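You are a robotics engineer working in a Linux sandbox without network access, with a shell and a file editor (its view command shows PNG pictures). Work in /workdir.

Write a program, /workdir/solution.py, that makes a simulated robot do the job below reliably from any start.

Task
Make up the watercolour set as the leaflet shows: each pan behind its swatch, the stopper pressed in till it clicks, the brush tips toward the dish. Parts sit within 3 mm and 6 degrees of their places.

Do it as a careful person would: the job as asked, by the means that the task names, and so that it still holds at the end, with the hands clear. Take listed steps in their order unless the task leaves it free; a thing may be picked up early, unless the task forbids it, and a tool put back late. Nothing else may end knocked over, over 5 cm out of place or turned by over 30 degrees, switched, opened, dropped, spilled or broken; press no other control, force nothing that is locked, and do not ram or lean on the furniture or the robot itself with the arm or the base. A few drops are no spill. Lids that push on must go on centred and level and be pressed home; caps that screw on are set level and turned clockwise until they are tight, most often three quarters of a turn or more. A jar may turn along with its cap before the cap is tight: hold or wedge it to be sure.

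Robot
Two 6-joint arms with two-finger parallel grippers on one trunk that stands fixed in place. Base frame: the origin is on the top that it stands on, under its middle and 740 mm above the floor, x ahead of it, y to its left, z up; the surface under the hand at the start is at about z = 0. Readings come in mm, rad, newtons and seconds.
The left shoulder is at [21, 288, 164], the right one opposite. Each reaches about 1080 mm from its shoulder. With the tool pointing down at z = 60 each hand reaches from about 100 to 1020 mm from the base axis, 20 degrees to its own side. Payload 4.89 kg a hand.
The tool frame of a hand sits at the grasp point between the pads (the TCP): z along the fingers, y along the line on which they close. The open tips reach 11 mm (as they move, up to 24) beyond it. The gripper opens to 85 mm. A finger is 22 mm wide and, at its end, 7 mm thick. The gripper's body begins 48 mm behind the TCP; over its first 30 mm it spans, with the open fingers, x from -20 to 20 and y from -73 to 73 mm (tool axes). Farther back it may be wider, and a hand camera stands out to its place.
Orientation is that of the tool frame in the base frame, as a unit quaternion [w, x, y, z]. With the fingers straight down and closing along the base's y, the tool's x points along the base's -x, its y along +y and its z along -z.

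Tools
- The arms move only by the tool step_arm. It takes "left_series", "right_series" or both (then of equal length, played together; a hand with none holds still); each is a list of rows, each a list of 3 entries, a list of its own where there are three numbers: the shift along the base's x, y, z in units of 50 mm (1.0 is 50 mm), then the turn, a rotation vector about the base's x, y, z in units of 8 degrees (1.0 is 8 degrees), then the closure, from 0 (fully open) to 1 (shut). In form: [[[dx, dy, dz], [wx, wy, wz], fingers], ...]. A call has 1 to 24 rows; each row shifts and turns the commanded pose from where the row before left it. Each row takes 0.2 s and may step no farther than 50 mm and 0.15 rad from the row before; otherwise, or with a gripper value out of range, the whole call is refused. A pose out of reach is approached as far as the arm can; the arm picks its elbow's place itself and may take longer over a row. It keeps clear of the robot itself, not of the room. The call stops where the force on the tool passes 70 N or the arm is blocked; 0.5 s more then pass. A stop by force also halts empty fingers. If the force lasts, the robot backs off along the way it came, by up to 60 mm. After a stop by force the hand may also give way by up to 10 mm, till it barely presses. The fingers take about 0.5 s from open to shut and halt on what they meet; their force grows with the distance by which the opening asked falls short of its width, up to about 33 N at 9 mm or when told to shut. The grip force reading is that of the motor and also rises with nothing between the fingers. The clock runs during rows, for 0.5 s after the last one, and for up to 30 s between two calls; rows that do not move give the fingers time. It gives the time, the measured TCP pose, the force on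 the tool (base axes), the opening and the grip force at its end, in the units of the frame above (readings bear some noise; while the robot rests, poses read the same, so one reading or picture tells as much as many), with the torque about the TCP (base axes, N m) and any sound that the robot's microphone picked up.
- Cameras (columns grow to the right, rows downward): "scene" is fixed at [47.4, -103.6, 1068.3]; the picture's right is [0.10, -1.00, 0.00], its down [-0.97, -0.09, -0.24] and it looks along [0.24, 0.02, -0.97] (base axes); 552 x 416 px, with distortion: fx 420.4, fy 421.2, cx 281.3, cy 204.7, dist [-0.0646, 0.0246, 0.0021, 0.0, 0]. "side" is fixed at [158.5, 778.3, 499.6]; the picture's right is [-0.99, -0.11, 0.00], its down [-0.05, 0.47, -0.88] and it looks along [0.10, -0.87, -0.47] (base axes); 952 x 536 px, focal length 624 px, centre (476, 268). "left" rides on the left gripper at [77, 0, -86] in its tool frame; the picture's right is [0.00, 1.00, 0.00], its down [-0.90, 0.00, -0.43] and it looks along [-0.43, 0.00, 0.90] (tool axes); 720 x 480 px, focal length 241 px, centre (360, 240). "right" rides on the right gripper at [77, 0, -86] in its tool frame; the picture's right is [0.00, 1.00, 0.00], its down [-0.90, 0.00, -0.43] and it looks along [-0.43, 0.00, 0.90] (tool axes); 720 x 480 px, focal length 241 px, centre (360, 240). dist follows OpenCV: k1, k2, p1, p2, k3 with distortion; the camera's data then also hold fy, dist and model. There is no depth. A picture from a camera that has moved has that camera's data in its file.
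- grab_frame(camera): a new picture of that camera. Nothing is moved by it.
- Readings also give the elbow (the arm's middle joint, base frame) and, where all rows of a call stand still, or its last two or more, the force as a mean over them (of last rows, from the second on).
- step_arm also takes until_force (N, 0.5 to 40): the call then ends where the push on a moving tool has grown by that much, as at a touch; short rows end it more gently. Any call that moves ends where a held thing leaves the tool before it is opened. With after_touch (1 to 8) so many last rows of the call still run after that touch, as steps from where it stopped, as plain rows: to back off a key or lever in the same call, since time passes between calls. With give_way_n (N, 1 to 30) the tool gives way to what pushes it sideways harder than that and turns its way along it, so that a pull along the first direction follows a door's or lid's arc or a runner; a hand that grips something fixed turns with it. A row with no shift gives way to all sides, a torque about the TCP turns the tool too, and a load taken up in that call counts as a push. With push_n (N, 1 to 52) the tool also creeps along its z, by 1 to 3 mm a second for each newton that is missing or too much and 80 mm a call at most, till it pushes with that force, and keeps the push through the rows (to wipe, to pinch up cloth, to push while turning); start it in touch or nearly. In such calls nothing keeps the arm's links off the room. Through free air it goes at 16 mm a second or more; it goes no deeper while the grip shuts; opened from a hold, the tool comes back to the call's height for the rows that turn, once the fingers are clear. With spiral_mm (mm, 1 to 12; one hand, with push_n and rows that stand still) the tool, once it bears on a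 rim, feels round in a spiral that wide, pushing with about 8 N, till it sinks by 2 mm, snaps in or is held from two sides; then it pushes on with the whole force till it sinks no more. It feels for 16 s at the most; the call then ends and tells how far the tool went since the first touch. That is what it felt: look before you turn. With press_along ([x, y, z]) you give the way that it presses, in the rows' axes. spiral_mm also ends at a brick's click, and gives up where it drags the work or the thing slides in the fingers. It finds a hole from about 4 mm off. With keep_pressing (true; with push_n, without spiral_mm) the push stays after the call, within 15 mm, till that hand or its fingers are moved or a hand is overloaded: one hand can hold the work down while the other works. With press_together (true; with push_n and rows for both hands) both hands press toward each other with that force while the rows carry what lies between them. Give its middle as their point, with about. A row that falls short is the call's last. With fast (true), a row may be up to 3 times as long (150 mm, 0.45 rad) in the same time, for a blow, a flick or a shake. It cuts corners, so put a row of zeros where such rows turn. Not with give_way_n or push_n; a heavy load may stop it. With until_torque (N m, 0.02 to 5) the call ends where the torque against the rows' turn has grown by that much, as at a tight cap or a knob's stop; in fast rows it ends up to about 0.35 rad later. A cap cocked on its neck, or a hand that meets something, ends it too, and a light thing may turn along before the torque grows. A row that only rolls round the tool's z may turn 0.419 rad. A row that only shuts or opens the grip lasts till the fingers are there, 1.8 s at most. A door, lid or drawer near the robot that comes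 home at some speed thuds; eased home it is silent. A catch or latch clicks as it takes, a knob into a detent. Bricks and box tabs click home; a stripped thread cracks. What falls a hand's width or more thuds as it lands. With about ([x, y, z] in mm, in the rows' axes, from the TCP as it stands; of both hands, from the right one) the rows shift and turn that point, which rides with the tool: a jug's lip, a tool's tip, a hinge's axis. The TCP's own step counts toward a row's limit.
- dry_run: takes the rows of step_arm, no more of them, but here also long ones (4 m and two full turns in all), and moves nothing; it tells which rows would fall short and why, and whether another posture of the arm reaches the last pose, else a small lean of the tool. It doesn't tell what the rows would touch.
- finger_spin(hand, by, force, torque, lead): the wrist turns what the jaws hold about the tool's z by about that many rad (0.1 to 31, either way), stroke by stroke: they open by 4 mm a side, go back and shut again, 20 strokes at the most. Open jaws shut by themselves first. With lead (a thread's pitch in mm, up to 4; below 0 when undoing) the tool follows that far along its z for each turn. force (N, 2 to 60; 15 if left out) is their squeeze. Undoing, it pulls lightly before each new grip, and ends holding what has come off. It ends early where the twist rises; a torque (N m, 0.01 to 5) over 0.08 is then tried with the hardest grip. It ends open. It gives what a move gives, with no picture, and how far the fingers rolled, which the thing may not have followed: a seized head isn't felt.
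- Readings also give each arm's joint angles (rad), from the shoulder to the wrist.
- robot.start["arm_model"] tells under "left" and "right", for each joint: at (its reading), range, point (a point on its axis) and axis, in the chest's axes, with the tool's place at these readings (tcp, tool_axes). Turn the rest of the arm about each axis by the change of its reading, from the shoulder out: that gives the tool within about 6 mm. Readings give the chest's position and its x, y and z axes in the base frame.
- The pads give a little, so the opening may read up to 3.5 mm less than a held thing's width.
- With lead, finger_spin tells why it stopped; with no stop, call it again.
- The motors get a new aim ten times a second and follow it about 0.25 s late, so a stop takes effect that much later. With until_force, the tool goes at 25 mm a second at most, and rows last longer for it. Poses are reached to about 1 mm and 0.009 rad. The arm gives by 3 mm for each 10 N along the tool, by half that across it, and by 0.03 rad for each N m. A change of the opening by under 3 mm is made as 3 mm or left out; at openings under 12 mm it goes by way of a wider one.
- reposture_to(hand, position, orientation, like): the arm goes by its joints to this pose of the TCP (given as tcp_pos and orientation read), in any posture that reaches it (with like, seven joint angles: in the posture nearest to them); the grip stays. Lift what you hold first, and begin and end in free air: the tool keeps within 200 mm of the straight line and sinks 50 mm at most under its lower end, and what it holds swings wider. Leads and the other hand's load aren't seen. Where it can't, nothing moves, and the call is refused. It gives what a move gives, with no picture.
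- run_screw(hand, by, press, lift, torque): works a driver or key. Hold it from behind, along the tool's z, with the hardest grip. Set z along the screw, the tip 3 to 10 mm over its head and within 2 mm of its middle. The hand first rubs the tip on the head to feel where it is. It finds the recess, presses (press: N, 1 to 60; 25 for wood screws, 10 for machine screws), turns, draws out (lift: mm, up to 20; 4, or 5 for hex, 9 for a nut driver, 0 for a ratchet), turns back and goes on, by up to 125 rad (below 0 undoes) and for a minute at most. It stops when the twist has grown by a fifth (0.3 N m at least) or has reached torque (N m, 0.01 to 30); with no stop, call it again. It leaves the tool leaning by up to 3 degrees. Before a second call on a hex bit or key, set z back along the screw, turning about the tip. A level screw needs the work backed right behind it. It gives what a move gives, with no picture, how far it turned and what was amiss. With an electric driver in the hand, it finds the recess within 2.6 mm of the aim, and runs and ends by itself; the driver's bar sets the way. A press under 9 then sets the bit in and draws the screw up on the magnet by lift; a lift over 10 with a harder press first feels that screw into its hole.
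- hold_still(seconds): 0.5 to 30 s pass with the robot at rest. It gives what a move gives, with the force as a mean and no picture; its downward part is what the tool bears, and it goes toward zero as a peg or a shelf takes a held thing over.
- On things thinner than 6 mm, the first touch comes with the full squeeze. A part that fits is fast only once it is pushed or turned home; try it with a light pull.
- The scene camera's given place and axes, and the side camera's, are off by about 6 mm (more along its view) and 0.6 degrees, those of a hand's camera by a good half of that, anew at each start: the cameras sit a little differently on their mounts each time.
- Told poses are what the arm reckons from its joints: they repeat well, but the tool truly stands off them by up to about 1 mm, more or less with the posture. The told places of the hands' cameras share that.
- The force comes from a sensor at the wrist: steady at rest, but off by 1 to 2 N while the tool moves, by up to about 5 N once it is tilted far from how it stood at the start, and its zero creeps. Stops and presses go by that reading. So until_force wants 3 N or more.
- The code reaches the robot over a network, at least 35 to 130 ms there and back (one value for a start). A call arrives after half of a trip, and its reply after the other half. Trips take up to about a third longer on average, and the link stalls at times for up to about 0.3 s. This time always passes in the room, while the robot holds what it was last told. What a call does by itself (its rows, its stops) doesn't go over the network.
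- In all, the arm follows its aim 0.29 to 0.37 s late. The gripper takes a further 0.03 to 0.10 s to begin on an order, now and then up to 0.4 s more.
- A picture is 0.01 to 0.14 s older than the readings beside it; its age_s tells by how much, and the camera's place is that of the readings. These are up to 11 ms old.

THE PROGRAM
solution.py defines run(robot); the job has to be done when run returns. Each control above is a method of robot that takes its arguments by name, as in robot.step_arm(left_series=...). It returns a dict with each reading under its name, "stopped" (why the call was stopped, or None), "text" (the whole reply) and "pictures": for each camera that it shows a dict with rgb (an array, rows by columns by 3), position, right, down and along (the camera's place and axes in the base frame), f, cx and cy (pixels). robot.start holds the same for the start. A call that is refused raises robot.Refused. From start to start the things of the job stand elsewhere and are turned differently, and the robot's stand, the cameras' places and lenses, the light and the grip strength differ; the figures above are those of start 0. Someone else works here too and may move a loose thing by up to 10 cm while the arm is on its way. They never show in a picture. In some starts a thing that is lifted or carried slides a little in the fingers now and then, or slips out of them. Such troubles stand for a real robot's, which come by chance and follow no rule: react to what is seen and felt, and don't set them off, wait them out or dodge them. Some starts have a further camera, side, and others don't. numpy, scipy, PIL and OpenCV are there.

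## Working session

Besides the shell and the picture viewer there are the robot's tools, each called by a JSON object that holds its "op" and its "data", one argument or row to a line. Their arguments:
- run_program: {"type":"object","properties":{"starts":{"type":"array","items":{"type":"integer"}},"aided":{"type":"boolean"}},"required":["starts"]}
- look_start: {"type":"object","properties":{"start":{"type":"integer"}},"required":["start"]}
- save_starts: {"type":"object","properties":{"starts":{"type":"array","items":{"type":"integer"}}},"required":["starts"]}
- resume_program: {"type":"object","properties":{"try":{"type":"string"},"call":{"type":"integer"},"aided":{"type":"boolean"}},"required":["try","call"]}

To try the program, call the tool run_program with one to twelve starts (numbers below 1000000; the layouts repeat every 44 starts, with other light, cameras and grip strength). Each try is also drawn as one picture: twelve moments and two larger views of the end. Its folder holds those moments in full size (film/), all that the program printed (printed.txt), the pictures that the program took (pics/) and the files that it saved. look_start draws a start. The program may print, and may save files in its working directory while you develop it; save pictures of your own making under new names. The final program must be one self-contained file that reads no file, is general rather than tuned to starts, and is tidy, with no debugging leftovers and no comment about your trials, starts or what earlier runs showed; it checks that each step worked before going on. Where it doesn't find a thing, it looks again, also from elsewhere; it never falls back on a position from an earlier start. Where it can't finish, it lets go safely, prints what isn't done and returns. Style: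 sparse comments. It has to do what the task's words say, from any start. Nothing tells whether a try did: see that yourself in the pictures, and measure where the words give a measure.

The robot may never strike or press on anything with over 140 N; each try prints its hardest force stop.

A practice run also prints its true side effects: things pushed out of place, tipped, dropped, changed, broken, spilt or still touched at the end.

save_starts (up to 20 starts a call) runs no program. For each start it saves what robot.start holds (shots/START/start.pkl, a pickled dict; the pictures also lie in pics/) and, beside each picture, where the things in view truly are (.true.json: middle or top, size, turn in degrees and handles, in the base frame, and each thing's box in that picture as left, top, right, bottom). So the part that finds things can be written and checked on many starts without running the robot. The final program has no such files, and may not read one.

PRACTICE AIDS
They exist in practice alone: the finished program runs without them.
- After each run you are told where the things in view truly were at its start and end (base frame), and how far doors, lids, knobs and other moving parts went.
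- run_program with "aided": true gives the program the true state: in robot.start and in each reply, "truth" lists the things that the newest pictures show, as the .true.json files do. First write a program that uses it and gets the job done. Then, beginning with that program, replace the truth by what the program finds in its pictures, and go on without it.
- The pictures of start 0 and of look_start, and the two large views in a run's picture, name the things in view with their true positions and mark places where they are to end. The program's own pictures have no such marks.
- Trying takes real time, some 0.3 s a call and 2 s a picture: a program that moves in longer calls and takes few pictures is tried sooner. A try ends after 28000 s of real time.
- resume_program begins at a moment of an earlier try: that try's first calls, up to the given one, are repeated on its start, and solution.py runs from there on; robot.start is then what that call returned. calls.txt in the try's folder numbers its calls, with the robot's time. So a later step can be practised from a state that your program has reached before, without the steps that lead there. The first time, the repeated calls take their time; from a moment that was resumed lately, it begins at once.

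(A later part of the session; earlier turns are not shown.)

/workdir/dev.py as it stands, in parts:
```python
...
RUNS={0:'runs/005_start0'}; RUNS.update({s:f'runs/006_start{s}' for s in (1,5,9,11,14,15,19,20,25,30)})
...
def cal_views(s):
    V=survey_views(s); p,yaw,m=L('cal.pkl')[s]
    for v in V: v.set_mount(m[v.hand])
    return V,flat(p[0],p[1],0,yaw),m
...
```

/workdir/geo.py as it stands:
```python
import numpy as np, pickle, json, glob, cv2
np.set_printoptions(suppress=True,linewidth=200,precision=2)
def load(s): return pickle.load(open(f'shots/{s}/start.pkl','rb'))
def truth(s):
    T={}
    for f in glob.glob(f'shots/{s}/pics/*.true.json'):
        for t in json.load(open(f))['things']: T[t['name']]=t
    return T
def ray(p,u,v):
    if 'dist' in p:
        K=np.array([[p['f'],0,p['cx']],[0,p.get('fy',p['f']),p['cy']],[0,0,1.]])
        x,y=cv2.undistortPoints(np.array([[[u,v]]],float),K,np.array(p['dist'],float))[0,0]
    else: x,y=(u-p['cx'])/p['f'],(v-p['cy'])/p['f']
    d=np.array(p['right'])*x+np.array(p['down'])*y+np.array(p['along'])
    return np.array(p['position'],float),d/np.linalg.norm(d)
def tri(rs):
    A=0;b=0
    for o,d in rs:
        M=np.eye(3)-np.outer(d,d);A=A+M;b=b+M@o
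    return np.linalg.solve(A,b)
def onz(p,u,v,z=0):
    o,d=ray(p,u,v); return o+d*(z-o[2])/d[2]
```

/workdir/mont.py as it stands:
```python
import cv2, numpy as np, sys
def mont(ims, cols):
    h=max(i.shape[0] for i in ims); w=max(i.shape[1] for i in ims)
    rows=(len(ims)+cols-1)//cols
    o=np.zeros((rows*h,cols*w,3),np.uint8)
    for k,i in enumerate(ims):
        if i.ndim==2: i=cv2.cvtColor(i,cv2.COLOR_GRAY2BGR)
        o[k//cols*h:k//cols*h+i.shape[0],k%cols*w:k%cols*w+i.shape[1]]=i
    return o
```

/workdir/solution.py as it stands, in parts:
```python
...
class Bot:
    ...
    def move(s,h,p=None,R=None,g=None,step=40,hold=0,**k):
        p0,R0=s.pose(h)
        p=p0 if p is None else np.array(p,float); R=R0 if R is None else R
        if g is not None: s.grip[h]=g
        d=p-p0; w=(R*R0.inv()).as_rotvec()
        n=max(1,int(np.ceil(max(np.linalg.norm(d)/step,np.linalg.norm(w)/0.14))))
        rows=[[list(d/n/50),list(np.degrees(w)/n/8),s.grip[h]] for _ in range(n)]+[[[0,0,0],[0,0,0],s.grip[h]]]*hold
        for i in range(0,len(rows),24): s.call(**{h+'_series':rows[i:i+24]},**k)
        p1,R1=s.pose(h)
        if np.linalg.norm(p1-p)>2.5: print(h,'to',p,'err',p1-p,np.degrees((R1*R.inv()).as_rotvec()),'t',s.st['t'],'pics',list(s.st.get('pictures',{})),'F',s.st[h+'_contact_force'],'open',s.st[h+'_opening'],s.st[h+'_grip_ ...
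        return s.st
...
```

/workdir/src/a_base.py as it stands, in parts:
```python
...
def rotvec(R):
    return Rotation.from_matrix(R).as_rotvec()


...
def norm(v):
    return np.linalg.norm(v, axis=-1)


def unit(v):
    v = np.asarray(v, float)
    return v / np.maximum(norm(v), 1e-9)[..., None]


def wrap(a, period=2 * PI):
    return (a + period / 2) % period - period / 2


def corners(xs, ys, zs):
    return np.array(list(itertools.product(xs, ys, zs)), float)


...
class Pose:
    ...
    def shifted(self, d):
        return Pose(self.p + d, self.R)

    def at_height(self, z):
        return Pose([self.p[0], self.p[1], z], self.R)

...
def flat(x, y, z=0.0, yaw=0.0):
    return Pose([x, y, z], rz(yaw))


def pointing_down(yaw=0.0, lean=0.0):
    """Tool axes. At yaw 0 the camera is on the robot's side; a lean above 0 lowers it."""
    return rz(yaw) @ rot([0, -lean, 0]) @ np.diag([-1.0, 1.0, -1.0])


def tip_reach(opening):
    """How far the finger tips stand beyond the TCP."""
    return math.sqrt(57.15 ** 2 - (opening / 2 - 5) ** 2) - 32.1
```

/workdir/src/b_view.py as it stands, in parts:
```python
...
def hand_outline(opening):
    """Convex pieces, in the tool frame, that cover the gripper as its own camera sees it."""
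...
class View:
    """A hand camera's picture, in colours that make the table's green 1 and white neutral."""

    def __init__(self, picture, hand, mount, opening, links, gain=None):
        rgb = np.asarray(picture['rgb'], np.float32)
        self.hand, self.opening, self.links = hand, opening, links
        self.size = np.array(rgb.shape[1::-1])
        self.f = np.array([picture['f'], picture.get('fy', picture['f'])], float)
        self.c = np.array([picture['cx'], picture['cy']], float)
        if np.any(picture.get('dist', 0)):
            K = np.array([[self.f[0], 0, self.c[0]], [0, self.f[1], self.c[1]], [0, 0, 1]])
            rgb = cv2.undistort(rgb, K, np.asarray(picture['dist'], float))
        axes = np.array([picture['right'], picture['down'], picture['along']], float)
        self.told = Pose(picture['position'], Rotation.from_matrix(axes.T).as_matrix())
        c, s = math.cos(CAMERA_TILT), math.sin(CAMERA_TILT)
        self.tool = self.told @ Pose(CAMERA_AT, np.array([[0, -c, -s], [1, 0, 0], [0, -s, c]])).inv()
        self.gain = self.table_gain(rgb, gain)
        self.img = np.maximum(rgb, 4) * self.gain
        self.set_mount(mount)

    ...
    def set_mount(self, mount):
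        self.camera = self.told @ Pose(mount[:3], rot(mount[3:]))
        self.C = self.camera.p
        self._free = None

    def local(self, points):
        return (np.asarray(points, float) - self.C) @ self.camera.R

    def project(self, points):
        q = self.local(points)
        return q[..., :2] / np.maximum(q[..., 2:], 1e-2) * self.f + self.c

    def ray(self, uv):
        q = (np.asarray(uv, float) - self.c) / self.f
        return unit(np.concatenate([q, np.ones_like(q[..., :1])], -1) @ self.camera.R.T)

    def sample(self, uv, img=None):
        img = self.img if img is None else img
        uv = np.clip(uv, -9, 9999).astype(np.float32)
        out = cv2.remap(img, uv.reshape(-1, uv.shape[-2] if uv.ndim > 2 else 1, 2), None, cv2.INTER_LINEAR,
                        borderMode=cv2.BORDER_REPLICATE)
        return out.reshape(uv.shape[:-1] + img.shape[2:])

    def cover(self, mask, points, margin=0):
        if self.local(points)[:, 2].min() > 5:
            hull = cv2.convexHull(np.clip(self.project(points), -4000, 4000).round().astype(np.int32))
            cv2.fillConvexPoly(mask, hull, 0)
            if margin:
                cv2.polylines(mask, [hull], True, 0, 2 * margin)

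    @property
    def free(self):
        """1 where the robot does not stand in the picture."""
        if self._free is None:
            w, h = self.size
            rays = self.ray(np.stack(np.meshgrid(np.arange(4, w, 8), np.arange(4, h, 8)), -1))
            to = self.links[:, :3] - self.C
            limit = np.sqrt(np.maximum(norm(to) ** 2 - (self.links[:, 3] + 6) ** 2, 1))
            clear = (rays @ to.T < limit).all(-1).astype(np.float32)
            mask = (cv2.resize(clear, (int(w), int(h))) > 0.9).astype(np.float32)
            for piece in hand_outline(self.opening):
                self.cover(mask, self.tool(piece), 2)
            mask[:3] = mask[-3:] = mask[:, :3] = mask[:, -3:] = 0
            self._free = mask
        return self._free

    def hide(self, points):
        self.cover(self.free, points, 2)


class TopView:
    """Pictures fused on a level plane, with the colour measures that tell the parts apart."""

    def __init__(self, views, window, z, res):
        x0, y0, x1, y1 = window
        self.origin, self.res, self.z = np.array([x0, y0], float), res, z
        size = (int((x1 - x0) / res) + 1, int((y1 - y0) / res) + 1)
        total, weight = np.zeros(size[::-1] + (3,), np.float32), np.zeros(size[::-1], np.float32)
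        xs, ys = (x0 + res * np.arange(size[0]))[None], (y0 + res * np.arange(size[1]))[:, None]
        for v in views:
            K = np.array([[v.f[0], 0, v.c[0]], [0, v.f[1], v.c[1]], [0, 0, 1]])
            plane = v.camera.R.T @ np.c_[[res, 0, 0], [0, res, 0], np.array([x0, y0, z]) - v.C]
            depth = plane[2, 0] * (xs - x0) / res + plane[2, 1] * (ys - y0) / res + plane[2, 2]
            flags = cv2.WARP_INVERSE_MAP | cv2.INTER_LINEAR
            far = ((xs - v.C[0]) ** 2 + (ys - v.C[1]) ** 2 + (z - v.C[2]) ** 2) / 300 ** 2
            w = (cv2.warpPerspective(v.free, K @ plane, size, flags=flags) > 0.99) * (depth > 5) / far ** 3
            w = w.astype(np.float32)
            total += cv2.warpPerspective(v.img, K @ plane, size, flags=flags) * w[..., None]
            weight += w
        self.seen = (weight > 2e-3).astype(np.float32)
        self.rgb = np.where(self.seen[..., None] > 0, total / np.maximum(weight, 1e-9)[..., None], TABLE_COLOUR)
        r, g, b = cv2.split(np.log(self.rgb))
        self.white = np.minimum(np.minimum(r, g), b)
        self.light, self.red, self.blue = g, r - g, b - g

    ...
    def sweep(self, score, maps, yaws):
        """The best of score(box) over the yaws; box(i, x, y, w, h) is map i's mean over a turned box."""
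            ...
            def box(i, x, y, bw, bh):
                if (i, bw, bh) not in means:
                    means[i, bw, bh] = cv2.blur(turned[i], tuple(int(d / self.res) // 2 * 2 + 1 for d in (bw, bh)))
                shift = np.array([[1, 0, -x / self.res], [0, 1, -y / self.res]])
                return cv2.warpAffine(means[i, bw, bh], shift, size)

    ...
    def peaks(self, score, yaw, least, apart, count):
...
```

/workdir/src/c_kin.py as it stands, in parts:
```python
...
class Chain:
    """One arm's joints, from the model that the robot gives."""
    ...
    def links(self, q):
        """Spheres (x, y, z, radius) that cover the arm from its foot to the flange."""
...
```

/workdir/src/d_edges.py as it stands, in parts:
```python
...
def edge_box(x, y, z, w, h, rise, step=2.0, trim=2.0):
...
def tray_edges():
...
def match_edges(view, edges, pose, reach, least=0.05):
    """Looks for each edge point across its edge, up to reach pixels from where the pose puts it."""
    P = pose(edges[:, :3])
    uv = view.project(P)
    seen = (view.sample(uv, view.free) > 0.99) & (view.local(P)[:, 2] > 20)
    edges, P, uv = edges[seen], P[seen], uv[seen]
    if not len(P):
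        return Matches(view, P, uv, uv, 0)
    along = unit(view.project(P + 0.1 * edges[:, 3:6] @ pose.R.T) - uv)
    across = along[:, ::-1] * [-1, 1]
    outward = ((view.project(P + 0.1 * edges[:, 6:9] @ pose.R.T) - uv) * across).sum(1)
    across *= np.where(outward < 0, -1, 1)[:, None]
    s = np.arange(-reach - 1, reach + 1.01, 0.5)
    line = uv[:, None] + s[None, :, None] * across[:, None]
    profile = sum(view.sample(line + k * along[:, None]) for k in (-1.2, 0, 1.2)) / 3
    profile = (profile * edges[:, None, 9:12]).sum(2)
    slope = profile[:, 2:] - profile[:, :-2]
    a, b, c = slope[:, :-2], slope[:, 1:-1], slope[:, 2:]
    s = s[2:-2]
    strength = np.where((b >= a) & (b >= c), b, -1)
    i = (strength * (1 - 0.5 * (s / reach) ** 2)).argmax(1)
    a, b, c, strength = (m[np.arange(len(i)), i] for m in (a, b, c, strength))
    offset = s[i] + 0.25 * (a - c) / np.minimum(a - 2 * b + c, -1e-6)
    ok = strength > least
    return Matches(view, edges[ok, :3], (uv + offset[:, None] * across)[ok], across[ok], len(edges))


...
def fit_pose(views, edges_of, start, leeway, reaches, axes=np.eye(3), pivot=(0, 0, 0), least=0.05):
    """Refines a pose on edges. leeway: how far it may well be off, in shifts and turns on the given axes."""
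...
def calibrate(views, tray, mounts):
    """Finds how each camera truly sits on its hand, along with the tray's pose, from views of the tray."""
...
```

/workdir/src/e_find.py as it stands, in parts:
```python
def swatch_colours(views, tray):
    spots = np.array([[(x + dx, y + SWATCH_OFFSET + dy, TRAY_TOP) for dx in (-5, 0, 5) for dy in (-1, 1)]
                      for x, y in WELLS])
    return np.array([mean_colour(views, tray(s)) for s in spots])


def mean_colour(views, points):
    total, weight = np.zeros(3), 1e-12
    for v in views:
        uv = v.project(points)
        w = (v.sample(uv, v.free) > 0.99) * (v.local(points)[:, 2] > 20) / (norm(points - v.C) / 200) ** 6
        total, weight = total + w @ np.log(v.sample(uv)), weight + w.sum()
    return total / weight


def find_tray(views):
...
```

View /workdir/v/a.png

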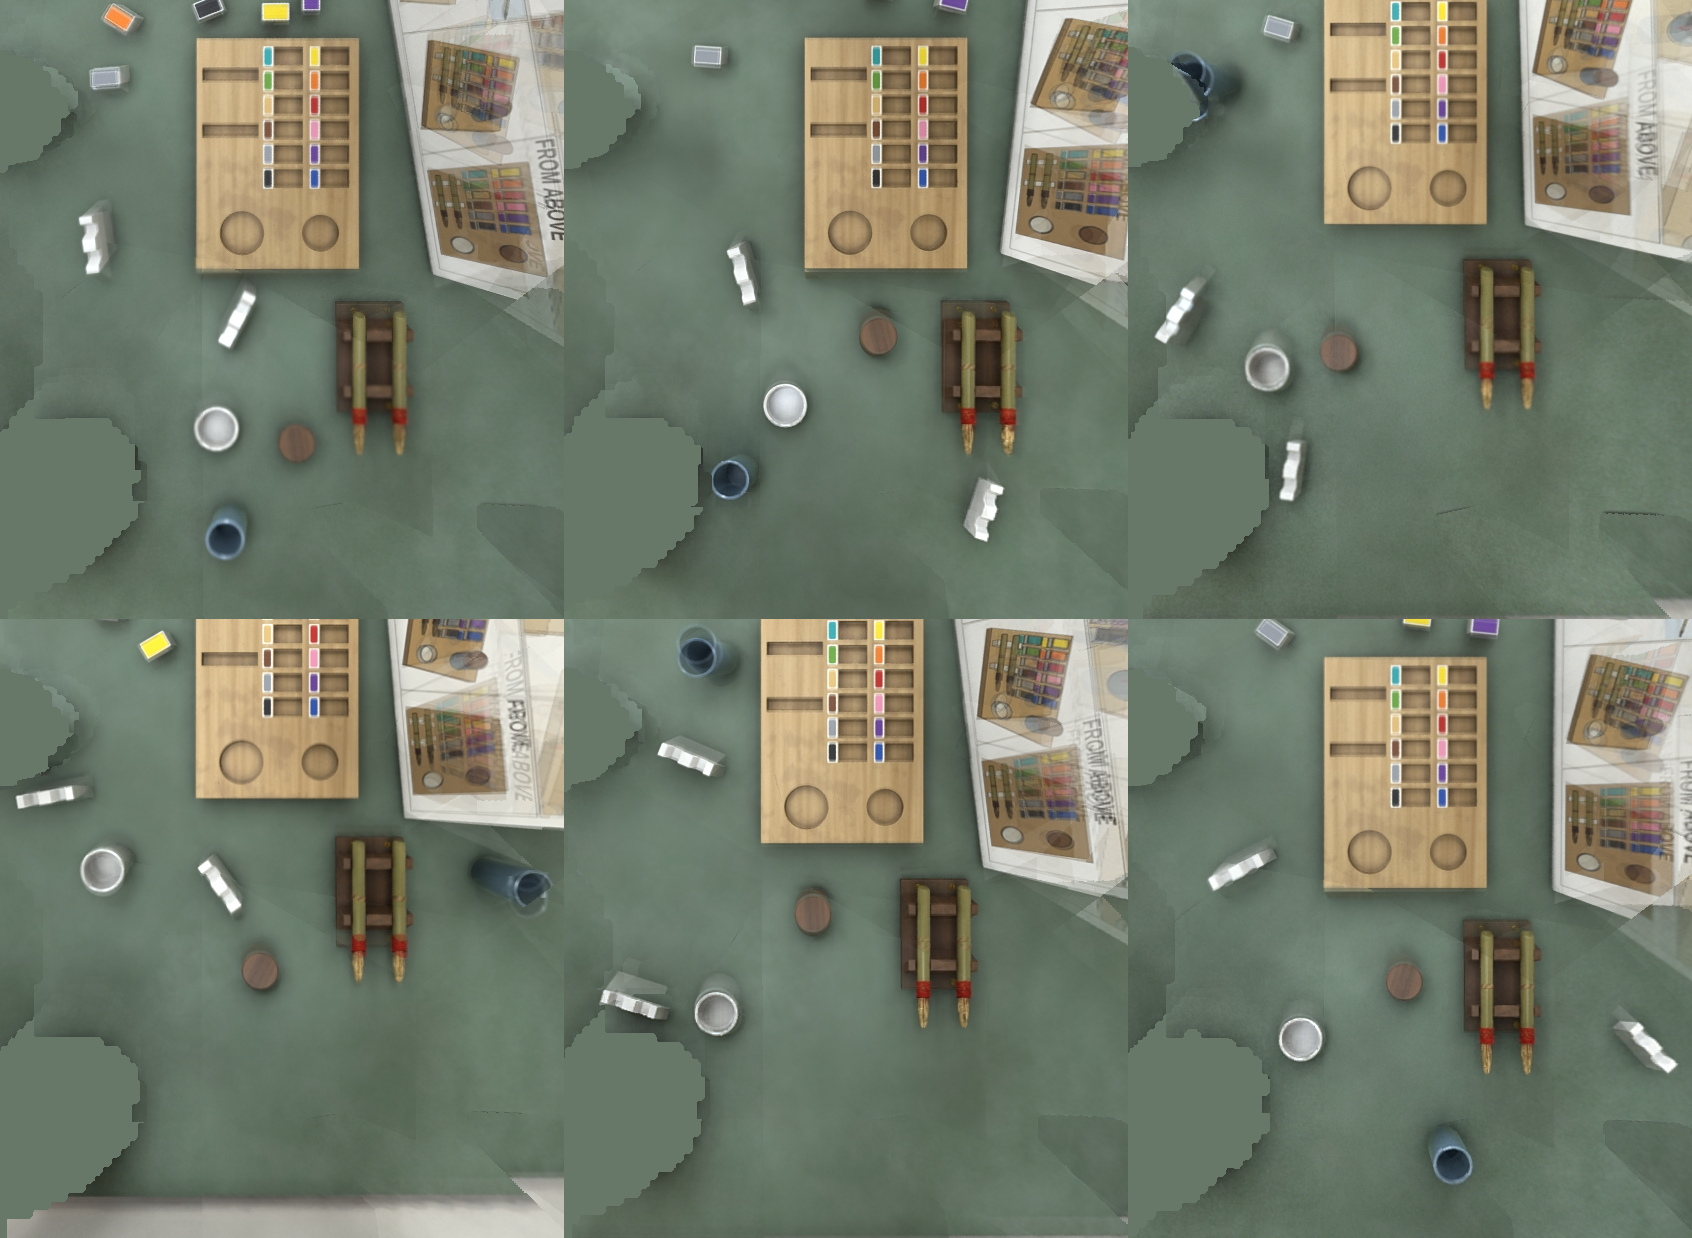

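```bash
cd /workdir && python - <<'E'
s=open('src/b_view.py').read()
a=s.index("    def cover(self"); b=s.index("class TopView")
s=s[:a]+'''    @property
    def depth(self):
        """How far each pixel sees before the robot or the leaflet is in the way."""
        if self._depth is None:
            w, h = map(int, self.size)
            rays = self.ray(np.stack(np.meshgrid(np.arange(3, w, 6), np.arange(3, h, 6)), -1))
            to = self.links[:, :3] - self.C
            along = rays @ to.T
            half = along ** 2 - norm(to) ** 2 + (self.links[:, 3] + 3) ** 2
            depth = np.where((half > 0) & (along > 0), along - np.sqrt(np.abs(half)), 2000).min(-1)
            if self.leaflet is not None:
                origin, rays = self.leaflet.inv()(self.C), rays @ self.leaflet.R
                normal = np.array([-math.sin(LEAFLET_SLOPE), 0, math.cos(LEAFLET_SLOPE)])
                t = (3 - origin @ normal) / np.minimum(rays @ normal, -1e-3)
                hit = origin + t[..., None] * rays
                on = (np.abs(hit[..., 1]) < LEAFLET_WIDTH / 2 + 4) & (hit[..., 2] < LEAFLET_HEIGHT + 8) & (t > 0)
                depth = np.where(on, np.minimum(t, depth), depth)
            depth = cv2.resize(depth.astype(np.float32), (w, h), interpolation=cv2.INTER_NEAREST)
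            self._depth = depth = cv2.erode(depth, np.ones((5, 5), np.uint8))
            depth[:3] = depth[-3:] = depth[:, :3] = depth[:, -3:] = 0
            for piece in hand_outline(self.opening):
                self.hide(self.tool(piece))
        return self._depth

    def hide(self, points):
        hull = cv2.convexHull(np.clip(self.project(points), -4000, 4000).round().astype(np.int32))
        cv2.fillConvexPoly(self.depth, hull, 0)
        cv2.polylines(self.depth, [hull], True, 0, 4)

    def sees(self, points):
        x, y = np.clip(self.project(points), 0, self.size - 1).round().astype(int).T
        return (self.depth[y, x] > norm(points - self.C)) & (self.local(points)[:, 2] > 20)


'''+s[b:]
s=s.replace("self._free = None","self._depth = None")
s=s.replace("self.hand, self.opening, self.links = hand, opening, links","self.hand, self.opening, self.links, self.leaflet = hand, opening, links, leaflet")
s=s.replace("def __init__(self, picture, hand, mount, opening, links, gain=None):","def __init__(self, picture, hand, mount, opening, links, gain=None, leaflet=None):")
s=s.replace('''    def sample(self, uv, img=None):
        img = self.img if img is None else img
        uv = np.clip(uv, -9, 9999).astype(np.float32)
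        out = cv2.remap(img, uv.reshape(-1, uv.shape[-2] if uv.ndim > 2 else 1, 2), None, cv2.INTER_LINEAR,
                        borderMode=cv2.BORDER_REPLICATE)
        return out.reshape(uv.shape[:-1] + img.shape[2:])
''','''    def sample(self, uv):
        grid = np.clip(uv, -9, 9999).astype(np.float32).reshape(len(uv), -1, 2)
        out = cv2.remap(self.img, grid, None, cv2.INTER_LINEAR, borderMode=cv2.BORDER_REPLICATE)
        return out.reshape(uv.shape[:-1] + (3,))
''')
s=s.replace('''            depth = plane[2, 0] * (xs - x0) / res + plane[2, 1] * (ys - y0) / res + plane[2, 2]
            flags = cv2.WARP_INVERSE_MAP | cv2.INTER_LINEAR
            far = ((xs - v.C[0]) ** 2 + (ys - v.C[1]) ** 2 + (z - v.C[2]) ** 2) / 300 ** 2
            w = (cv2.warpPerspective(v.free, K @ plane, size, flags=flags) > 0.99) * (depth > 5) / far ** 3
            w = w.astype(np.float32)
            total += cv2.warpPerspective(v.img, K @ plane, size, flags=flags) * w[..., None]
''','''            ahead = plane[2, 0] * (xs - x0) / res + plane[2, 1] * (ys - y0) / res + plane[2, 2] > 5
            far = np.sqrt((xs - v.C[0]) ** 2 + (ys - v.C[1]) ** 2 + (z - v.C[2]) ** 2).astype(np.float32)
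            depth = cv2.warpPerspective(v.depth, K @ plane, size, flags=cv2.WARP_INVERSE_MAP | cv2.INTER_NEAREST)
            w = (ahead & (depth > far)) * (300 / far) ** 6
            rgb = cv2.warpPerspective(v.img, K @ plane, size, flags=cv2.WARP_INVERSE_MAP | cv2.INTER_LINEAR)
            total += rgb * w[..., None]
''')
open('src/b_view.py','w').write(s)
s=open('src/d_edges.py').read()
s=s.replace('''    uv = view.project(P)
    seen = (view.sample(uv, view.free) > 0.99) & (view.local(P)[:, 2] > 20)
    edges, P, uv = edges[seen], P[seen], uv[seen]
''','''    seen = view.sees(P)
    edges, P = edges[seen], P[seen]
    uv = view.project(P)
''')
open('src/d_edges.py','w').write(s)
s=open('src/e_find.py').read()
s=s.replace('''        uv = v.project(points)
        w = (v.sample(uv, v.free) > 0.99) * (v.local(points)[:, 2] > 20) / (norm(points - v.C) / 200) ** 6
        total, weight = total + w @ np.log(v.sample(uv)), weight + w.sum()''','''        w = v.sees(points) * (200 / norm(points - v.C)) ** 6
        total, weight = total + w @ np.log(v.sample(v.project(points))), weight + w.sum()''')
s+='''def spot_pans(views, window):
    top = TopView(views, window, 15, 1.0)

    def score(box):
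        sides = [box(0, 9.1 * s, 0, 1, 25) - np.maximum(box(0, 5.5 * s, 0, 1, 21), box(0, 13 * s, 0, 1, 25))
                 for s in (1, -1)]
        sides += [box(0, 0, 14.6 * s, 15, 1) - np.maximum(box(0, 0, 11 * s, 11, 1), box(0, 0, 18.5 * s, 15, 1))
                  for s in (1, -1)]
        sides = np.minimum(sides, 0.4)
        return sides.mean(0) + sides.min(0)

    return top.peaks(*top.sweep(score, [top.white], np.radians(np.arange(0, 180, 7.5))), 0.1, 15, 20)


'''
open('src/e_find.py','w').write(s)
E
cat > t3.py <<'E'
exec(open('dev.py').read())
for s in RUNS:
    V,tr,m=cal_views(s); t0=time.time(); F=spot_pans(V,(40,-100,600,470)); dt=time.time()-t0
    T={k:v for k,v in geo.truth(s).items() if 'pan' in k}
    if s==0: print(list(T.values())[0])
    sw=swatch_colours(V,tr); names='yellow orange red pink purple blue teal green beige brown grey black'.split()
    good=[];bad=[];C={}
    for sc,x,y,yaw in F:
        d={k:np.hypot(t['middle'][0]-x,t['middle'][1]-y) for k,t in T.items()}; k=min(d,key=d.get)
        if d[k]<5:
            good.append(round(sc,2)); C[k.split()[0]]=mean_colour(V,flat(x,y,0,yaw)(corners((-4,0,4),(-9,-3,3,9),(15,))))
        else: bad.append((round(sc,2),int(x),int(y)))
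    print(s,len(T),len(good),min(good),bad[:4],round(dt,2))
    if s in (0,20):
        for i,n in enumerate(names):
            if n in C: print('  ',n,sw[i],C[n],C[n]-sw[i])
E
python t3.py
```

```text
{'name': 'yellow paint pan', 'centre': [303.0, 108.0, 8.0], 'size': [20.0, 31.0, 15.0], 'yaw': -90.0, 'tilt': 0, 'foot_top_z': [0.0, 15.0]}Traceback (most recent call last):
  File "/workdir/t3.py", line 9, in <module>
    d={k:np.hypot(t['middle'][0]-x,t['middle'][1]-y) for k,t in T.items()}; k=min(d,key=d.get)
                  ~^^^^^^^^^^
KeyError: 'middle'
```

```bash
cd /workdir && sed -i "s/'middle'/'centre'/g" t3.py && python t3.py
```

```text
{'name': 'yellow paint pan', 'centre': [303.0, 108.0, 8.0], 'size': [20.0, 31.0, 15.0], 'yaw': -90.0, 'tilt': 0, 'foot_top_z': [0.0, 15.0]}
0 12 12 0.46 [(0.33, 344, 56), (0.29, 344, -74), (0.27, 344, -46), (0.26, 309, -23)] 0.68
   yellow [ 0.71  0.61 -0.73] [ 0.73  0.65 -0.66] [0.03 0.04 0.06]
   orange [ 0.64  0.06 -0.79] [ 0.74  0.17 -0.62] [0.1  0.12 0.17]
   red [ 0.41 -0.78 -0.84] [ 0.5  -0.58 -0.61] [0.09 0.2  0.22]
   pink [0.64 0.22 0.4 ] [0.65 0.27 0.45] [0.01 0.05 0.05]
   purple [-0.12 -0.52  0.25] [-0.05 -0.41  0.32] [0.06 0.11 0.06]
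   blue [-0.81 -0.32  0.33] [-0.61 -0.19  0.42] [0.2  0.13 0.08]
   teal [-0.63  0.37  0.41] [-0.67  0.33  0.36] [-0.04 -0.04 -0.04]
   green [-0.06  0.35 -0.44] [-0.12  0.29 -0.51] [-0.06 -0.06 -0.08]
   beige [0.63 0.47 0.06] [0.63 0.47 0.06] [ 0. -0. -0.]
   brown [ 0.05 -0.32 -0.59] [-0.03 -0.39 -0.65] [-0.08 -0.07 -0.06]
   grey [0.27 0.3  0.35] [0.27 0.32 0.38] [0.01 0.02 0.02]
   black [-0.71 -0.7  -0.65] [-0.59 -0.57 -0.52] [0.13 0.13 0.13]
1 12 12 0.42 [(0.34, 293, 105), (0.29, 293, -25), (0.28, 293, 50), (0.28, 293, 84)] 0.61
5 12 12 0.44 [(0.32, 344, 25), (0.28, 343, 100), (0.28, 531, 61), (0.26, 343, 155)] 0.68
9 11 11 0.47 [(0.65, 153, 60), (0.34, 394, -74), (0.33, 360, -22), (0.31, 359, 5)] 0.7
11 12 12 0.38 [(0.33, 344, 107), (0.29, 344, 51), (0.29, 344, -24), (0.25, 344, 86)] 0.61
14 12 12 0.4 [(0.34, 293, 107), (0.3, 293, -24), (0.27, 293, 51), (0.24, 293, 79)] 0.59
15 12 12 0.41 [(0.31, 344, 157), (0.3, 343, 102), (0.28, 343, 27), (0.28, 344, 136)] 0.6
19 12 12 0.45 [(0.34, 345, -24), (0.3, 310, 28), (0.28, 344, 51), (0.28, 344, 107)] 0.59
20 12 12 0.43 [(0.36, 344, 55), (0.32, 344, -75), (0.28, 309, -24), (0.27, 344, 0)] 0.56
   yellow [ 0.67  0.57 -0.87] [ 0.77  0.68 -0.65] [0.1  0.12 0.22]
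   orange [ 0.61  0.   -0.94] [ 0.7   0.13 -0.68] [0.1  0.12 0.26]
   red [ 0.38 -0.88 -0.97] [ 0.38 -0.72 -0.77] [0.   0.16 0.2 ]
   pink [0.61 0.17 0.35] [0.63 0.23 0.41] [0.02 0.06 0.06]
   purple [-0.14 -0.58  0.23] [-0.14 -0.5   0.22] [ 0.    0.07 -0.01]
   blue [-0.86 -0.32  0.35] [-0.65 -0.22  0.39] [0.21 0.11 0.04]
   teal [-0.7   0.33  0.36] [-0.67  0.34  0.38] [0.03 0.02 0.02]
   green [-0.11  0.31 -0.51] [-0.15  0.28 -0.54] [-0.04 -0.03 -0.03]
   beige [0.59 0.44 0.01] [ 0.53  0.37 -0.05] [-0.06 -0.06 -0.05]
   brown [ 0.01 -0.37 -0.67] [-0.02 -0.35 -0.62] [-0.03  0.01  0.05]
   grey [0.24 0.28 0.33] [0.22 0.27 0.32] [-0.02 -0.01 -0.01]
   black [-0.77 -0.75 -0.71] [-0.71 -0.68 -0.65] [0.06 0.07 0.06]
25 12 12 0.4 [(0.31, 344, 56), (0.31, 344, -74), (0.26, 309, -23), (0.25, 309, 32)] 0.58
30 12 12 0.32 [(0.35, 395, 27), (0.33, 395, 157), (0.32, 395, 102), (0.28, 360, 79)] 0.55
```

```bash
cd /workdir && cat > src/g_arm.py <<'E'
FULL_OPENING = 85.2


class Arm:
    """One arm: its readings, the pose that it was last told, and its camera."""

    def __init__(self, robot, hand):
        start = robot.start
        self.robot, self.hand, self.side = robot, hand, 1 if hand == 'left' else -1
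        self.chain = Chain(start['arm_model'][hand], start['chest position'], start['chest axes'])
        self.mount, self.gain = np.zeros(6), None
        self.read(start)
        self.aim, self.asked = self.pose, min(self.opening, FULL_OPENING)

    def read(self, reply):
        w, x, y, z = reply[self.hand + '_orientation']
        self.pose = Pose(reply[self.hand + '_tcp_pos'], Rotation.from_quat([x, y, z, w]).as_matrix())
        self.q = np.array(reply[self.hand + '_joint angles'])[self.chain.keep]
        self.force = np.array(reply.get(self.hand + '_mean force', reply[self.hand + '_contact_force']))
        self.opening, self.squeeze = reply[self.hand + '_opening'], reply[self.hand + '_grip_force']
        self.reply = reply

    def rows(self, poses, step, hold):
        closure = float(np.clip(1 - self.asked / FULL_OPENING, 0, 1))
        rows, last = [], self.aim
        for pose in poses:
            shift, turn = pose.p - last.p, rotvec(pose.R @ last.R.T)
            n = max(1, math.ceil(max(norm(shift) / step, norm(turn) / 0.145)))
            rows += [[(shift / n / 50).tolist(), (np.degrees(turn) / n / 8).tolist(), closure]] * n
            last = pose
        return rows + [[[0, 0, 0], [0, 0, 0], closure]] * hold

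    def move(self, *poses, opening=None, step=48, hold=0, **options):
        """Runs through the poses and returns why it stopped, if it did."""
        self.asked = self.asked if opening is None else opening
        rows = self.rows(poses, step, hold)
        for i in range(0, len(rows), 24):
            reply = self.robot.step_arm(**{self.hand + '_series': rows[i:i + 24]}, **options)
            self.read(reply)
            if reply['stopped']:
                self.aim = self.pose
                return reply['stopped']
        self.aim = poses[-1] if poses else self.aim
        return None

    def picture(self, links, leaflet=None):
        picture = self.robot.grab_frame(camera=self.hand)['pictures'][self.hand]
        view = View(picture, self.hand, self.mount, self.opening, links, self.gain, leaflet)
        self.gain = view.gain
        return view


E
cat > build.py <<'E'
import glob,sys
src=''.join(open(f).read().rstrip('\n')+'\n\n\n' for f in sorted(glob.glob('/workdir/src/*.py')))
for f in sys.argv[1:]: src+=open(f).read().rstrip('\n')+'\n\n\n'
open('/workdir/solution.py','w').write(src.rstrip('\n')+'\n')
E
cat > x1.py <<'E'
import pickle
np.set_printoptions(suppress=True,linewidth=200,precision=2)
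def pan_edges(view,pose,colour):
    mix=unit(np.array([2.0,2.0,2.0])-np.exp(colour)); mix=mix/np.abs(mix).sum()
    return edge_box(0,0,15,16.4,27.4,mix,1.5,2)
def cam(c,yaw,lean):
    R=pointing_down(math.radians(yaw),math.radians(lean)); return Pose(np.array(c)-R@CAMERA_AT,R)
N=[0]
def shot(a,name=None):
    picture=a.robot.grab_frame(camera=a.hand)['pictures'][a.hand]
    v=View(picture,a.hand,a.mount,a.opening,MAST,a.gain); a.gain=v.gain
    pickle.dump((dict(picture),a.hand,a.mount,a.opening,v.gain),open((name or f'p{N[0]}')+'.pkl','wb')); N[0]+=1
    return v
def settle(a,target,tol=0.25,n=4):
    for k in range(n):
        err=target.p-a.pose.p
        if k and norm(err[:2])<tol: break
        a.move(Pose(a.aim.p+(err if k else target.p-a.aim.p),target.R))
    return a.pose.p-target.p,k
def run(robot):
    A={h:Arm(robot,h) for h in HANDS}; a=A['left']
    for b in A.values(): b.move(b.aim.at_height(330))
    A['right'].move(Pose([380,-330,330],pointing_down()))
    V=[]
    for c,yaw,lean in [([290,300,300],0,-10),([250,20,300],0,-25.5),([300,-70,230],60,-8),([300,70,230],-80,-8)]:
        a.move(cam(c,yaw,lean),hold=1); V.append(shot(a))
    tray=find_tray(V); tray,m=calibrate(V,tray,{h:np.zeros(6) for h in HANDS}); a.mount=m['left']
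    print('tray',tray.p,np.degrees(tray.yaw),a.mount)
    F=[f for f in spot_pans(V,(180,100,420,400)) if f[0]>0.36]
    _,x,y,yaw=min(F,key=lambda f:np.hypot(f[1]-300,f[2]-240))
    yaw=wrap(yaw,PI); pan=flat(x,y,0,yaw); col=mean_colour(V,pan(corners((-4,0,4),(-9,-3,3,9),(15,))))
    print(pan.p,np.degrees(yaw),col)
    zt=lambda o,tip: tip+tip_reach(o)
    G=Pose([x,y,zt(31,7.5)],pointing_down(yaw))
    a.move(G.at_height(120),G.at_height(60),opening=43,hold=1)
    v=shot(a,'pre'); f=fit_pose([v],lambda v,p:pan_edges(v,p,col),pan,[3,3,.01,1e-4,1e-4,.1],(5,3,2))
    pan=f.pose; print('pan',pan.p,np.degrees(pan.yaw),f.support,f.count)
    G=Pose([*pan.p[:2],zt(31,7.5)],pointing_down(pan.yaw))
    a.move(G,step=20,hold=1); print('at',a.pose.p-G.p,a.force)
    a.move(opening=25,hold=2); print('grip',a.opening,a.squeeze,a.force,a.pose.p-G.p)
    v=shot(a,'gripped'); f=fit_pose([v],lambda v,p:pan_edges(v,p,col),pan,[3,3,.01,1e-4,1e-4,.1],(4,2,2))
    held=v.tool.inv()@f.pose; print('held',held.p,f.support)
    f=fit_pose([v],lambda v,p:pan_edges(v,p,col),pan,[3,3,3,1e-4,1e-4,.1],(4,2,2)); print('free z',(v.tool.inv()@f.pose).p,f.spread)
    a.move(G.at_height(80),step=25)
    well=lambda: tray@flat(*WELLS[8],FLOOR,0)
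    T=well()@held.inv()
    if abs(wrap(Pose(T.p,T.R@pointing_down().T).yaw-a.pose.yaw*0-PI/2))>2: well=lambda: tray@flat(*WELLS[8],FLOOR,PI); T=well()@held.inv()
    a.move(T.at_height(80),T.shifted(9*UP),step=30,hold=1)
    def look(name):
        nonlocal tray
        v=shot(a,name)
        E=tray_edges(); near=norm(E[:,:2]-WELLS[8]); E=E[(near>24)&(near<130)]
        ft=fit_pose([v],lambda v,p:E,tray,[3,3,1,.005,.005,.02],(4,2,2),pivot=(*WELLS[8],18))
        tray=ft.pose
        fp=fit_pose([v],lambda v,p:pan_edges(v,p,col),v.tool@held,[2,1,.1,.002,.002,.03],(4,2,2),axes=v.tool.R,pivot=(0,0,11))
        rel=well().inv()@fp.pose
        print(name,'tray',well().p,np.degrees(rotvec(tray.R)),round(ft.support,2),'held',(v.tool.inv()@fp.pose).p,'rel',rel.p,np.degrees(rotvec(rel.R)))
        return v.tool.inv()@fp.pose
    for k,off in enumerate([(0,0),(0.5,0),(-.5,0),(0,.5),(0,-.5),(1,0),(-1,0),(0,1),(0,-1),(1.5,0),(0,1.5),(2.5,0),(0,0)]):
        h=look(f'hover{k}')
        T=well()@flat(*off)@h.inv()
        e=settle(a,T.shifted(8*UP))
        p0=a.pose.p
        s=a.move(a.aim.shifted(-10*UP),until_force=4,step=3)
        rel=well().inv()@a.pose@h
        print('TRY',off,e,'->',s,'rel',rel.p,np.degrees(rotvec(rel.R)),'F',a.force,a.reply['left_moment'],a.opening,a.reply['t'])
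        look(f'touch{k}')
        a.move(a.aim.at_height(T.p[2]+9),hold=1)
    print(a.reply['text'])
    a.move(a.aim.shifted(-10*UP),until_force=4,step=3); print(a.reply['text'])
    a.move(opening=40,hold=2); a.move(a.aim.at_height(80),step=20); shot(a,'end')
E
python build.py x1.py
```

```text
(no output)
```

{"op": "run_program", "data": {
  "starts": [0,1]
}}

```text
start 0: the program ran to its end; ended at 109 s after 113 calls; force stops 0; side effects: none; picture: runs/007_start0/film.png
truly, at the start (base frame, mm): yellow paint pan middle [303.0, 108.0, 8.0], turned -90.0 degrees; orange paint pan middle [125.0, 102.0, 8.0], turned -122.0 degrees; red paint pan middle [378.0, 218.0, 8.0], turned -89.0 degrees; pink paint pan middle [309.0, 328.0, 8.0], turned -88.0 degrees; purple paint pan middle [343.0, 125.0, 8.0], turned -180.0 degrees; blue paint pan middle [359.0, 334.0, 8.0], turned -121.0 degrees; teal paint pan middle [243.0, 168.0, 8.0], turned -89.0 degrees; green paint pan middle [371.0, 169.0, 8.0], turned -94.0 degrees; beige paint pan middle [178.0, 176.0, 8.0], turned -57.0 degrees; brown paint pan middle [246.0, 262.0, 8.0], turned -127.0 degrees; grey paint pan middle [110.0, 35.0, 8.0], turned -86.0 degrees; black paint pan middle [226.0, 114.0, 8.0], turned -68.0 degrees; mixing dish middle [236.0, -353.0, 9.0], turned -178.0 degrees; water pot middle [250.0, -463.0, 21.0], turned 8.0 degrees; brush rest middle [260.0, -232.0, 12.0], turned -28.0 degrees; small cane brush middle [393.0, -302.0, 24.0], turned -90.0 degrees
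truly, at the end (base frame, mm): yellow paint pan middle [303.0, 108.0, 8.0], turned -90.0 degrees; orange paint pan middle [125.0, 102.0, 8.0], turned -122.0 degrees; red paint pan middle [378.0, 218.0, 8.0], turned -89.0 degrees; pink paint pan middle [309.0, 328.0, 8.0], turned -88.0 degrees; purple paint pan middle [343.0, 125.0, 8.0], turned -180.0 degrees; blue paint pan middle [359.0, 334.0, 8.0], turned -121.0 degrees; teal paint pan middle [243.0, 168.0, 8.0], turned -89.0 degrees; green paint pan middle [371.0, 169.0, 8.0], turned -94.0 degrees; beige paint pan middle [178.0, 176.0, 8.0], turned -57.0 degrees; brown paint pan middle [317.0, 6.0, 20.0], turned -90.0 degrees; grey paint pan middle [110.0, 35.0, 8.0], turned -86.0 degrees; black paint pan middle [226.0, 114.0, 8.0], turned -68.0 degrees; mixing dish middle [236.0, -353.0, 9.0], turned -178.0 degrees; water pot middle [250.0, -463.0, 21.0], turned 8.0 degrees; brush rest middle [260.0, -232.0, 12.0], turned -28.0 degrees; small cane brush middle [393.0, -302.0, 24.0], turned -90.0 degrees
along as the tool got rel [2.29 0.27 5.39] [ 0.39 -0.19 -0.24] F [-0.5 -0.3  0.9] [0.03, -0.07, 0.0] 31.2 99.3
touch11 tray [316.93   6.07  12.13] [ -0.12   0.06 -89.92] 0.98 held [ 0.77 -0.16 34.58] rel [ 3.  -0.3  5.8] [ 0.29 -0.15 -0.12]
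hover12 tray [316.81   6.06  12.23] [ -0.1    0.06 -89.94] 0.98 held [ 0.77 -0.16 34.58] rel [ 3.09 -0.15  9.54] [ 0.29 -0.17 -0.08]
TRY (0, 0) (array([ 0.06,  0.15, -0.12]), 1) -> stopped in row 4 (left hand): the force on the tool changed by as much as was asked; the commanded pose now lies on the row's line, as far along as the tool got rel [0.32 0.12 3.38] [-0.19 -0.28  0.32] F [-0.6 -0.6 -0.2] [0.09, -0.03, -0.02] 31.2 103.3
touch12 tray [316.78   6.28  11.97] [ -0.13   0.04 -89.93] 0.98 held [ 0.76 -0.16 34.58] rel [ 0.6  -0.37  4.29] [-0.18 -0.26  0.39]
t: 104.6
left_tcp_pos: [316.6, 7.7, 56.2]
left_orientation: [0.002, -0.702, 0.713, -0.001]
left_contact_force: [-0.3, -0.8, -1.0]
left_moment: [0.13, -0.05, -0.04]
left_opening: 31.2
left_grip_force: 18.9
left_joint angles: [0.737, 0.22, 0.0, 2.149, 2.37, 1.574, 2.292]
left_elbow: [123.9, 352.1, 579.1]
right_tcp_pos: [380.5, -330.0, 329.7]
right_orientation: [0.0, 0.0, 1.0, 0.001]
right_contact_force: [0.5, 0.4, -0.2]
right_moment: [-0.03, 0.09, 0.0]
right_opening: 85.2
right_grip_force: 0.1
right_joint angles: [-0.141, -0.454, 0.0, 1.958, 1.504, 1.569, -0.141]
right_elbow: [-124.0, -387.1, 545.8]
left joints allow a turn about the tool's z of: [5.236, -0.698]
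chest position: [0.0, 0.1, 163.8]
chest axes: [[1.0, 0.0, 0.0], [0.0, 1.0, 0.0], [0.0, 0.0, 1.0]]
t: 106.2
left_tcp_pos: [316.3, 7.2, 50.8]
left_orientation: [0.002, -0.702, 0.713, -0.001]
left_contact_force: [0.7, -0.8, -0.2]
left_moment: [0.1, 0.09, 0.0]
left_opening: 31.2
left_grip_force: 19.3
left_joint angles: [0.737, 0.232, 0.0, 2.152, 2.386, 1.574, 2.293]
left_elbow: [127.9, 349.0, 578.1]
right_tcp_pos: [380.5, -330.0, 329.7]
right_orientation: [0.0, 0.0, 1.0, 0.001]
right_contact_force: [0.6, 0.3, 0.0]
right_moment: [-0.04, 0.11, 0.01]
right_opening: 85.2
right_grip_force: 0.0
right_joint angles: [-0.141, -0.454, 0.0, 1.958, 1.504, 1.569, -0.141]
right_elbow: [-124.0, -387.1, 545.8]
left joints allow a turn about the tool's z of: [5.236, -0.698]
chest position: [0.0, 0.1, 163.8]
chest axes: [[1.0, 0.0, 0.0], [0.0, 1.0, 0.0], [0.0, 0.0, 1.0]]
stopped in row 4 (left hand): the force on the tool changed by as much as was asked; the commanded pose now lies on the row's line, as far along as the tool got

start 1: the program ran to its end; ended at 116 s after 126 calls; force stops 0; side effects: none; picture: runs/007_start1/film.png
truly, at the start (base frame, mm): yellow paint pan middle [130.0, 183.0, 8.0], turned -52.0 degrees; orange paint pan middle [128.0, 234.0, 8.0], turned -81.0 degrees; red paint pan middle [316.0, 284.0, 8.0], turned -91.0 degrees; pink paint pan middle [247.0, 380.0, 8.0], turned -85.0 degrees; purple paint pan middle [367.0, 184.0, 8.0], turned -5.0 degrees; blue paint pan middle [197.0, 387.0, 8.0], turned -101.0 degrees; teal paint pan middle [262.0, 280.0, 8.0], turned -63.0 degrees; green paint pan middle [308.0, 183.0, 8.0], turned -118.0 degrees; beige paint pan middle [177.0, 281.0, 8.0], turned -101.0 degrees; brown paint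 pan middle [256.0, 337.0, 8.0], turned -88.0 degrees; grey paint pan middle [210.0, 169.0, 8.0], turned -114.0 degrees; black paint pan middle [222.0, 231.0, 8.0], turned -131.0 degrees; mixing dish middle [91.0, -235.0, 9.0], turned -93.0 degrees; water pot middle [34.0, -155.0, 21.0], turned 70.0 degrees; brush rest middle [118.0, 65.0, 12.0], turned -164.0 degrees; small cane brush middle [343.0, -252.0, 24.0], turned -90.0 degrees
truly, at the end (base frame, mm): yellow paint pan middle [130.0, 183.0, 8.0], turned -52.0 degrees; orange paint pan middle [128.0, 234.0, 8.0], turned -81.0 degrees; red paint pan middle [267.0, 54.0, 26.0], turned 142.0 degrees; pink paint pan middle [247.0, 380.0, 8.0], turned -85.0 degrees; purple paint pan middle [367.0, 184.0, 8.0], turned -5.0 degrees; blue paint pan middle [197.0, 387.0, 8.0], turned -101.0 degrees; teal paint pan middle [262.0, 280.0, 8.0], turned -63.0 degrees; green paint pan middle [308.0, 183.0, 8.0], turned -118.0 degrees; beige paint pan middle [177.0, 281.0, 8.0], turned -101.0 degrees; brown paint pan middle [256.0, 337.0, 8.0], turned -88.0 degrees; grey paint pan middle [210.0, 169.0, 8.0], turned -114.0 degrees; black paint pan middle [222.0, 231.0, 8.0], turned -131.0 degrees; mixing dish middle [91.0, -235.0, 9.0], turned -93.0 degrees; water pot middle [34.0, -155.0, 21.0], turned 70.0 degrees; brush rest middle [118.0, 65.0, 12.0], turned -164.0 degrees; small cane brush middle [343.0, -252.0, 24.0], turned -90.0 degrees
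along as the tool got rel [ 3.33 -1.21  5.63] [-1.77 -0.97 51.93] F [-0.4  0.1  1.1] [-0.01, -0.08, 0.01] 30.8 103.7
touch11 tray [266.38  53.04  12.38] [ -0.02  -0.08 -90.01] 1.0 held [ 0.75 -0.01 32.35] rel [ 2.79 -0.86  5.95] [-1.8  -0.86 51.84]
hover12 tray [266.37  53.06  12.4 ] [  0.    -0.06 -90.01] 1.0 held [ 0.75  0.   32.35] rel [ 2.77 -0.85  8.93] [-1.77 -0.85 51.86]
TRY (0, 0) (array([-0.42,  0.35,  0.05]), 3) -> stopped in row 3 (left hand): the force on the tool changed by as much as was asked; the commanded pose now lies on the row's line, as far along as the tool got rel [ 1.34 -0.86  5.57] [-1.76 -0.97 51.93] F [-0.1  0.8  1.2] [-0.13, -0.04, 0.02] 30.8 110.9
touch12 tray [266.49  53.09  12.41] [ -0.02  -0.04 -90.  ] 1.0 held [ 0.75 -0.01 32.35] rel [ 0.76 -0.51  5.94] [-1.79 -0.85 51.83]
t: 112.1
left_tcp_pos: [265.9, 54.3, 53.0]
left_orientation: [-0.013, 0.945, -0.326, 0.006]
left_contact_force: [-1.0, 0.6, 0.9]
left_moment: [-0.08, -0.14, 0.01]
left_opening: 30.8
left_grip_force: 20.8
left_joint angles: [0.75, 0.091, 0.0, 2.323, 2.414, 1.599, -3.058]
left_elbow: [82.9, 389.0, 587.0]
right_tcp_pos: [379.8, -329.6, 330.1]
right_orientation: [0.0, 0.0, 1.0, 0.0]
right_contact_force: [0.5, 0.0, 0.1]
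right_moment: [-0.01, 0.11, 0.0]
right_opening: 85.1
right_grip_force: 0.1
right_joint angles: [-0.14, -0.456, 0.0, 1.958, 1.503, 1.571, -0.14]
right_elbow: [-124.2, -386.9, 546.0]
left joints allow a turn about the tool's z of: [0.0, -6.109]
chest position: [0.1, 0.0, 164.1]
chest axes: [[1.0, 0.0, 0.0], [0.0, 1.0, 0.0], [0.0, 0.0, 1.0]]
t: 113.4
left_tcp_pos: [266.1, 54.4, 50.3]
left_orientation: [-0.013, 0.945, -0.326, 0.006]
left_contact_force: [-0.6, -0.2, 1.5]
left_moment: [0.01, -0.11, 0.02]
left_opening: 30.8
left_grip_force: 20.9
left_joint angles: [0.749, 0.098, 0.0, 2.325, 2.424, 1.599, -3.058]
left_elbow: [85.9, 387.0, 586.9]
right_tcp_pos: [379.8, -329.6, 330.1]
right_orientation: [0.0, 0.0, 1.0, 0.0]
right_contact_force: [0.6, 0.0, 0.2]
right_moment: [-0.01, 0.13, 0.01]
right_opening: 85.1
right_grip_force: 0.1
right_joint angles: [-0.14, -0.456, 0.0, 1.958, 1.503, 1.571, -0.14]
right_elbow: [-124.2, -386.9, 546.0]
left joints allow a turn about the tool's z of: [0.0, -6.109]
chest position: [0.1, 0.0, 164.1]
chest axes: [[1.0, 0.0, 0.0], [0.0, 1.0, 0.0], [0.0, 0.0, 1.0]]
stopped in row 4 (left hand): the force on the tool changed by as much as was asked; the commanded pose now lies on the row's line, as far along as the tool got
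```

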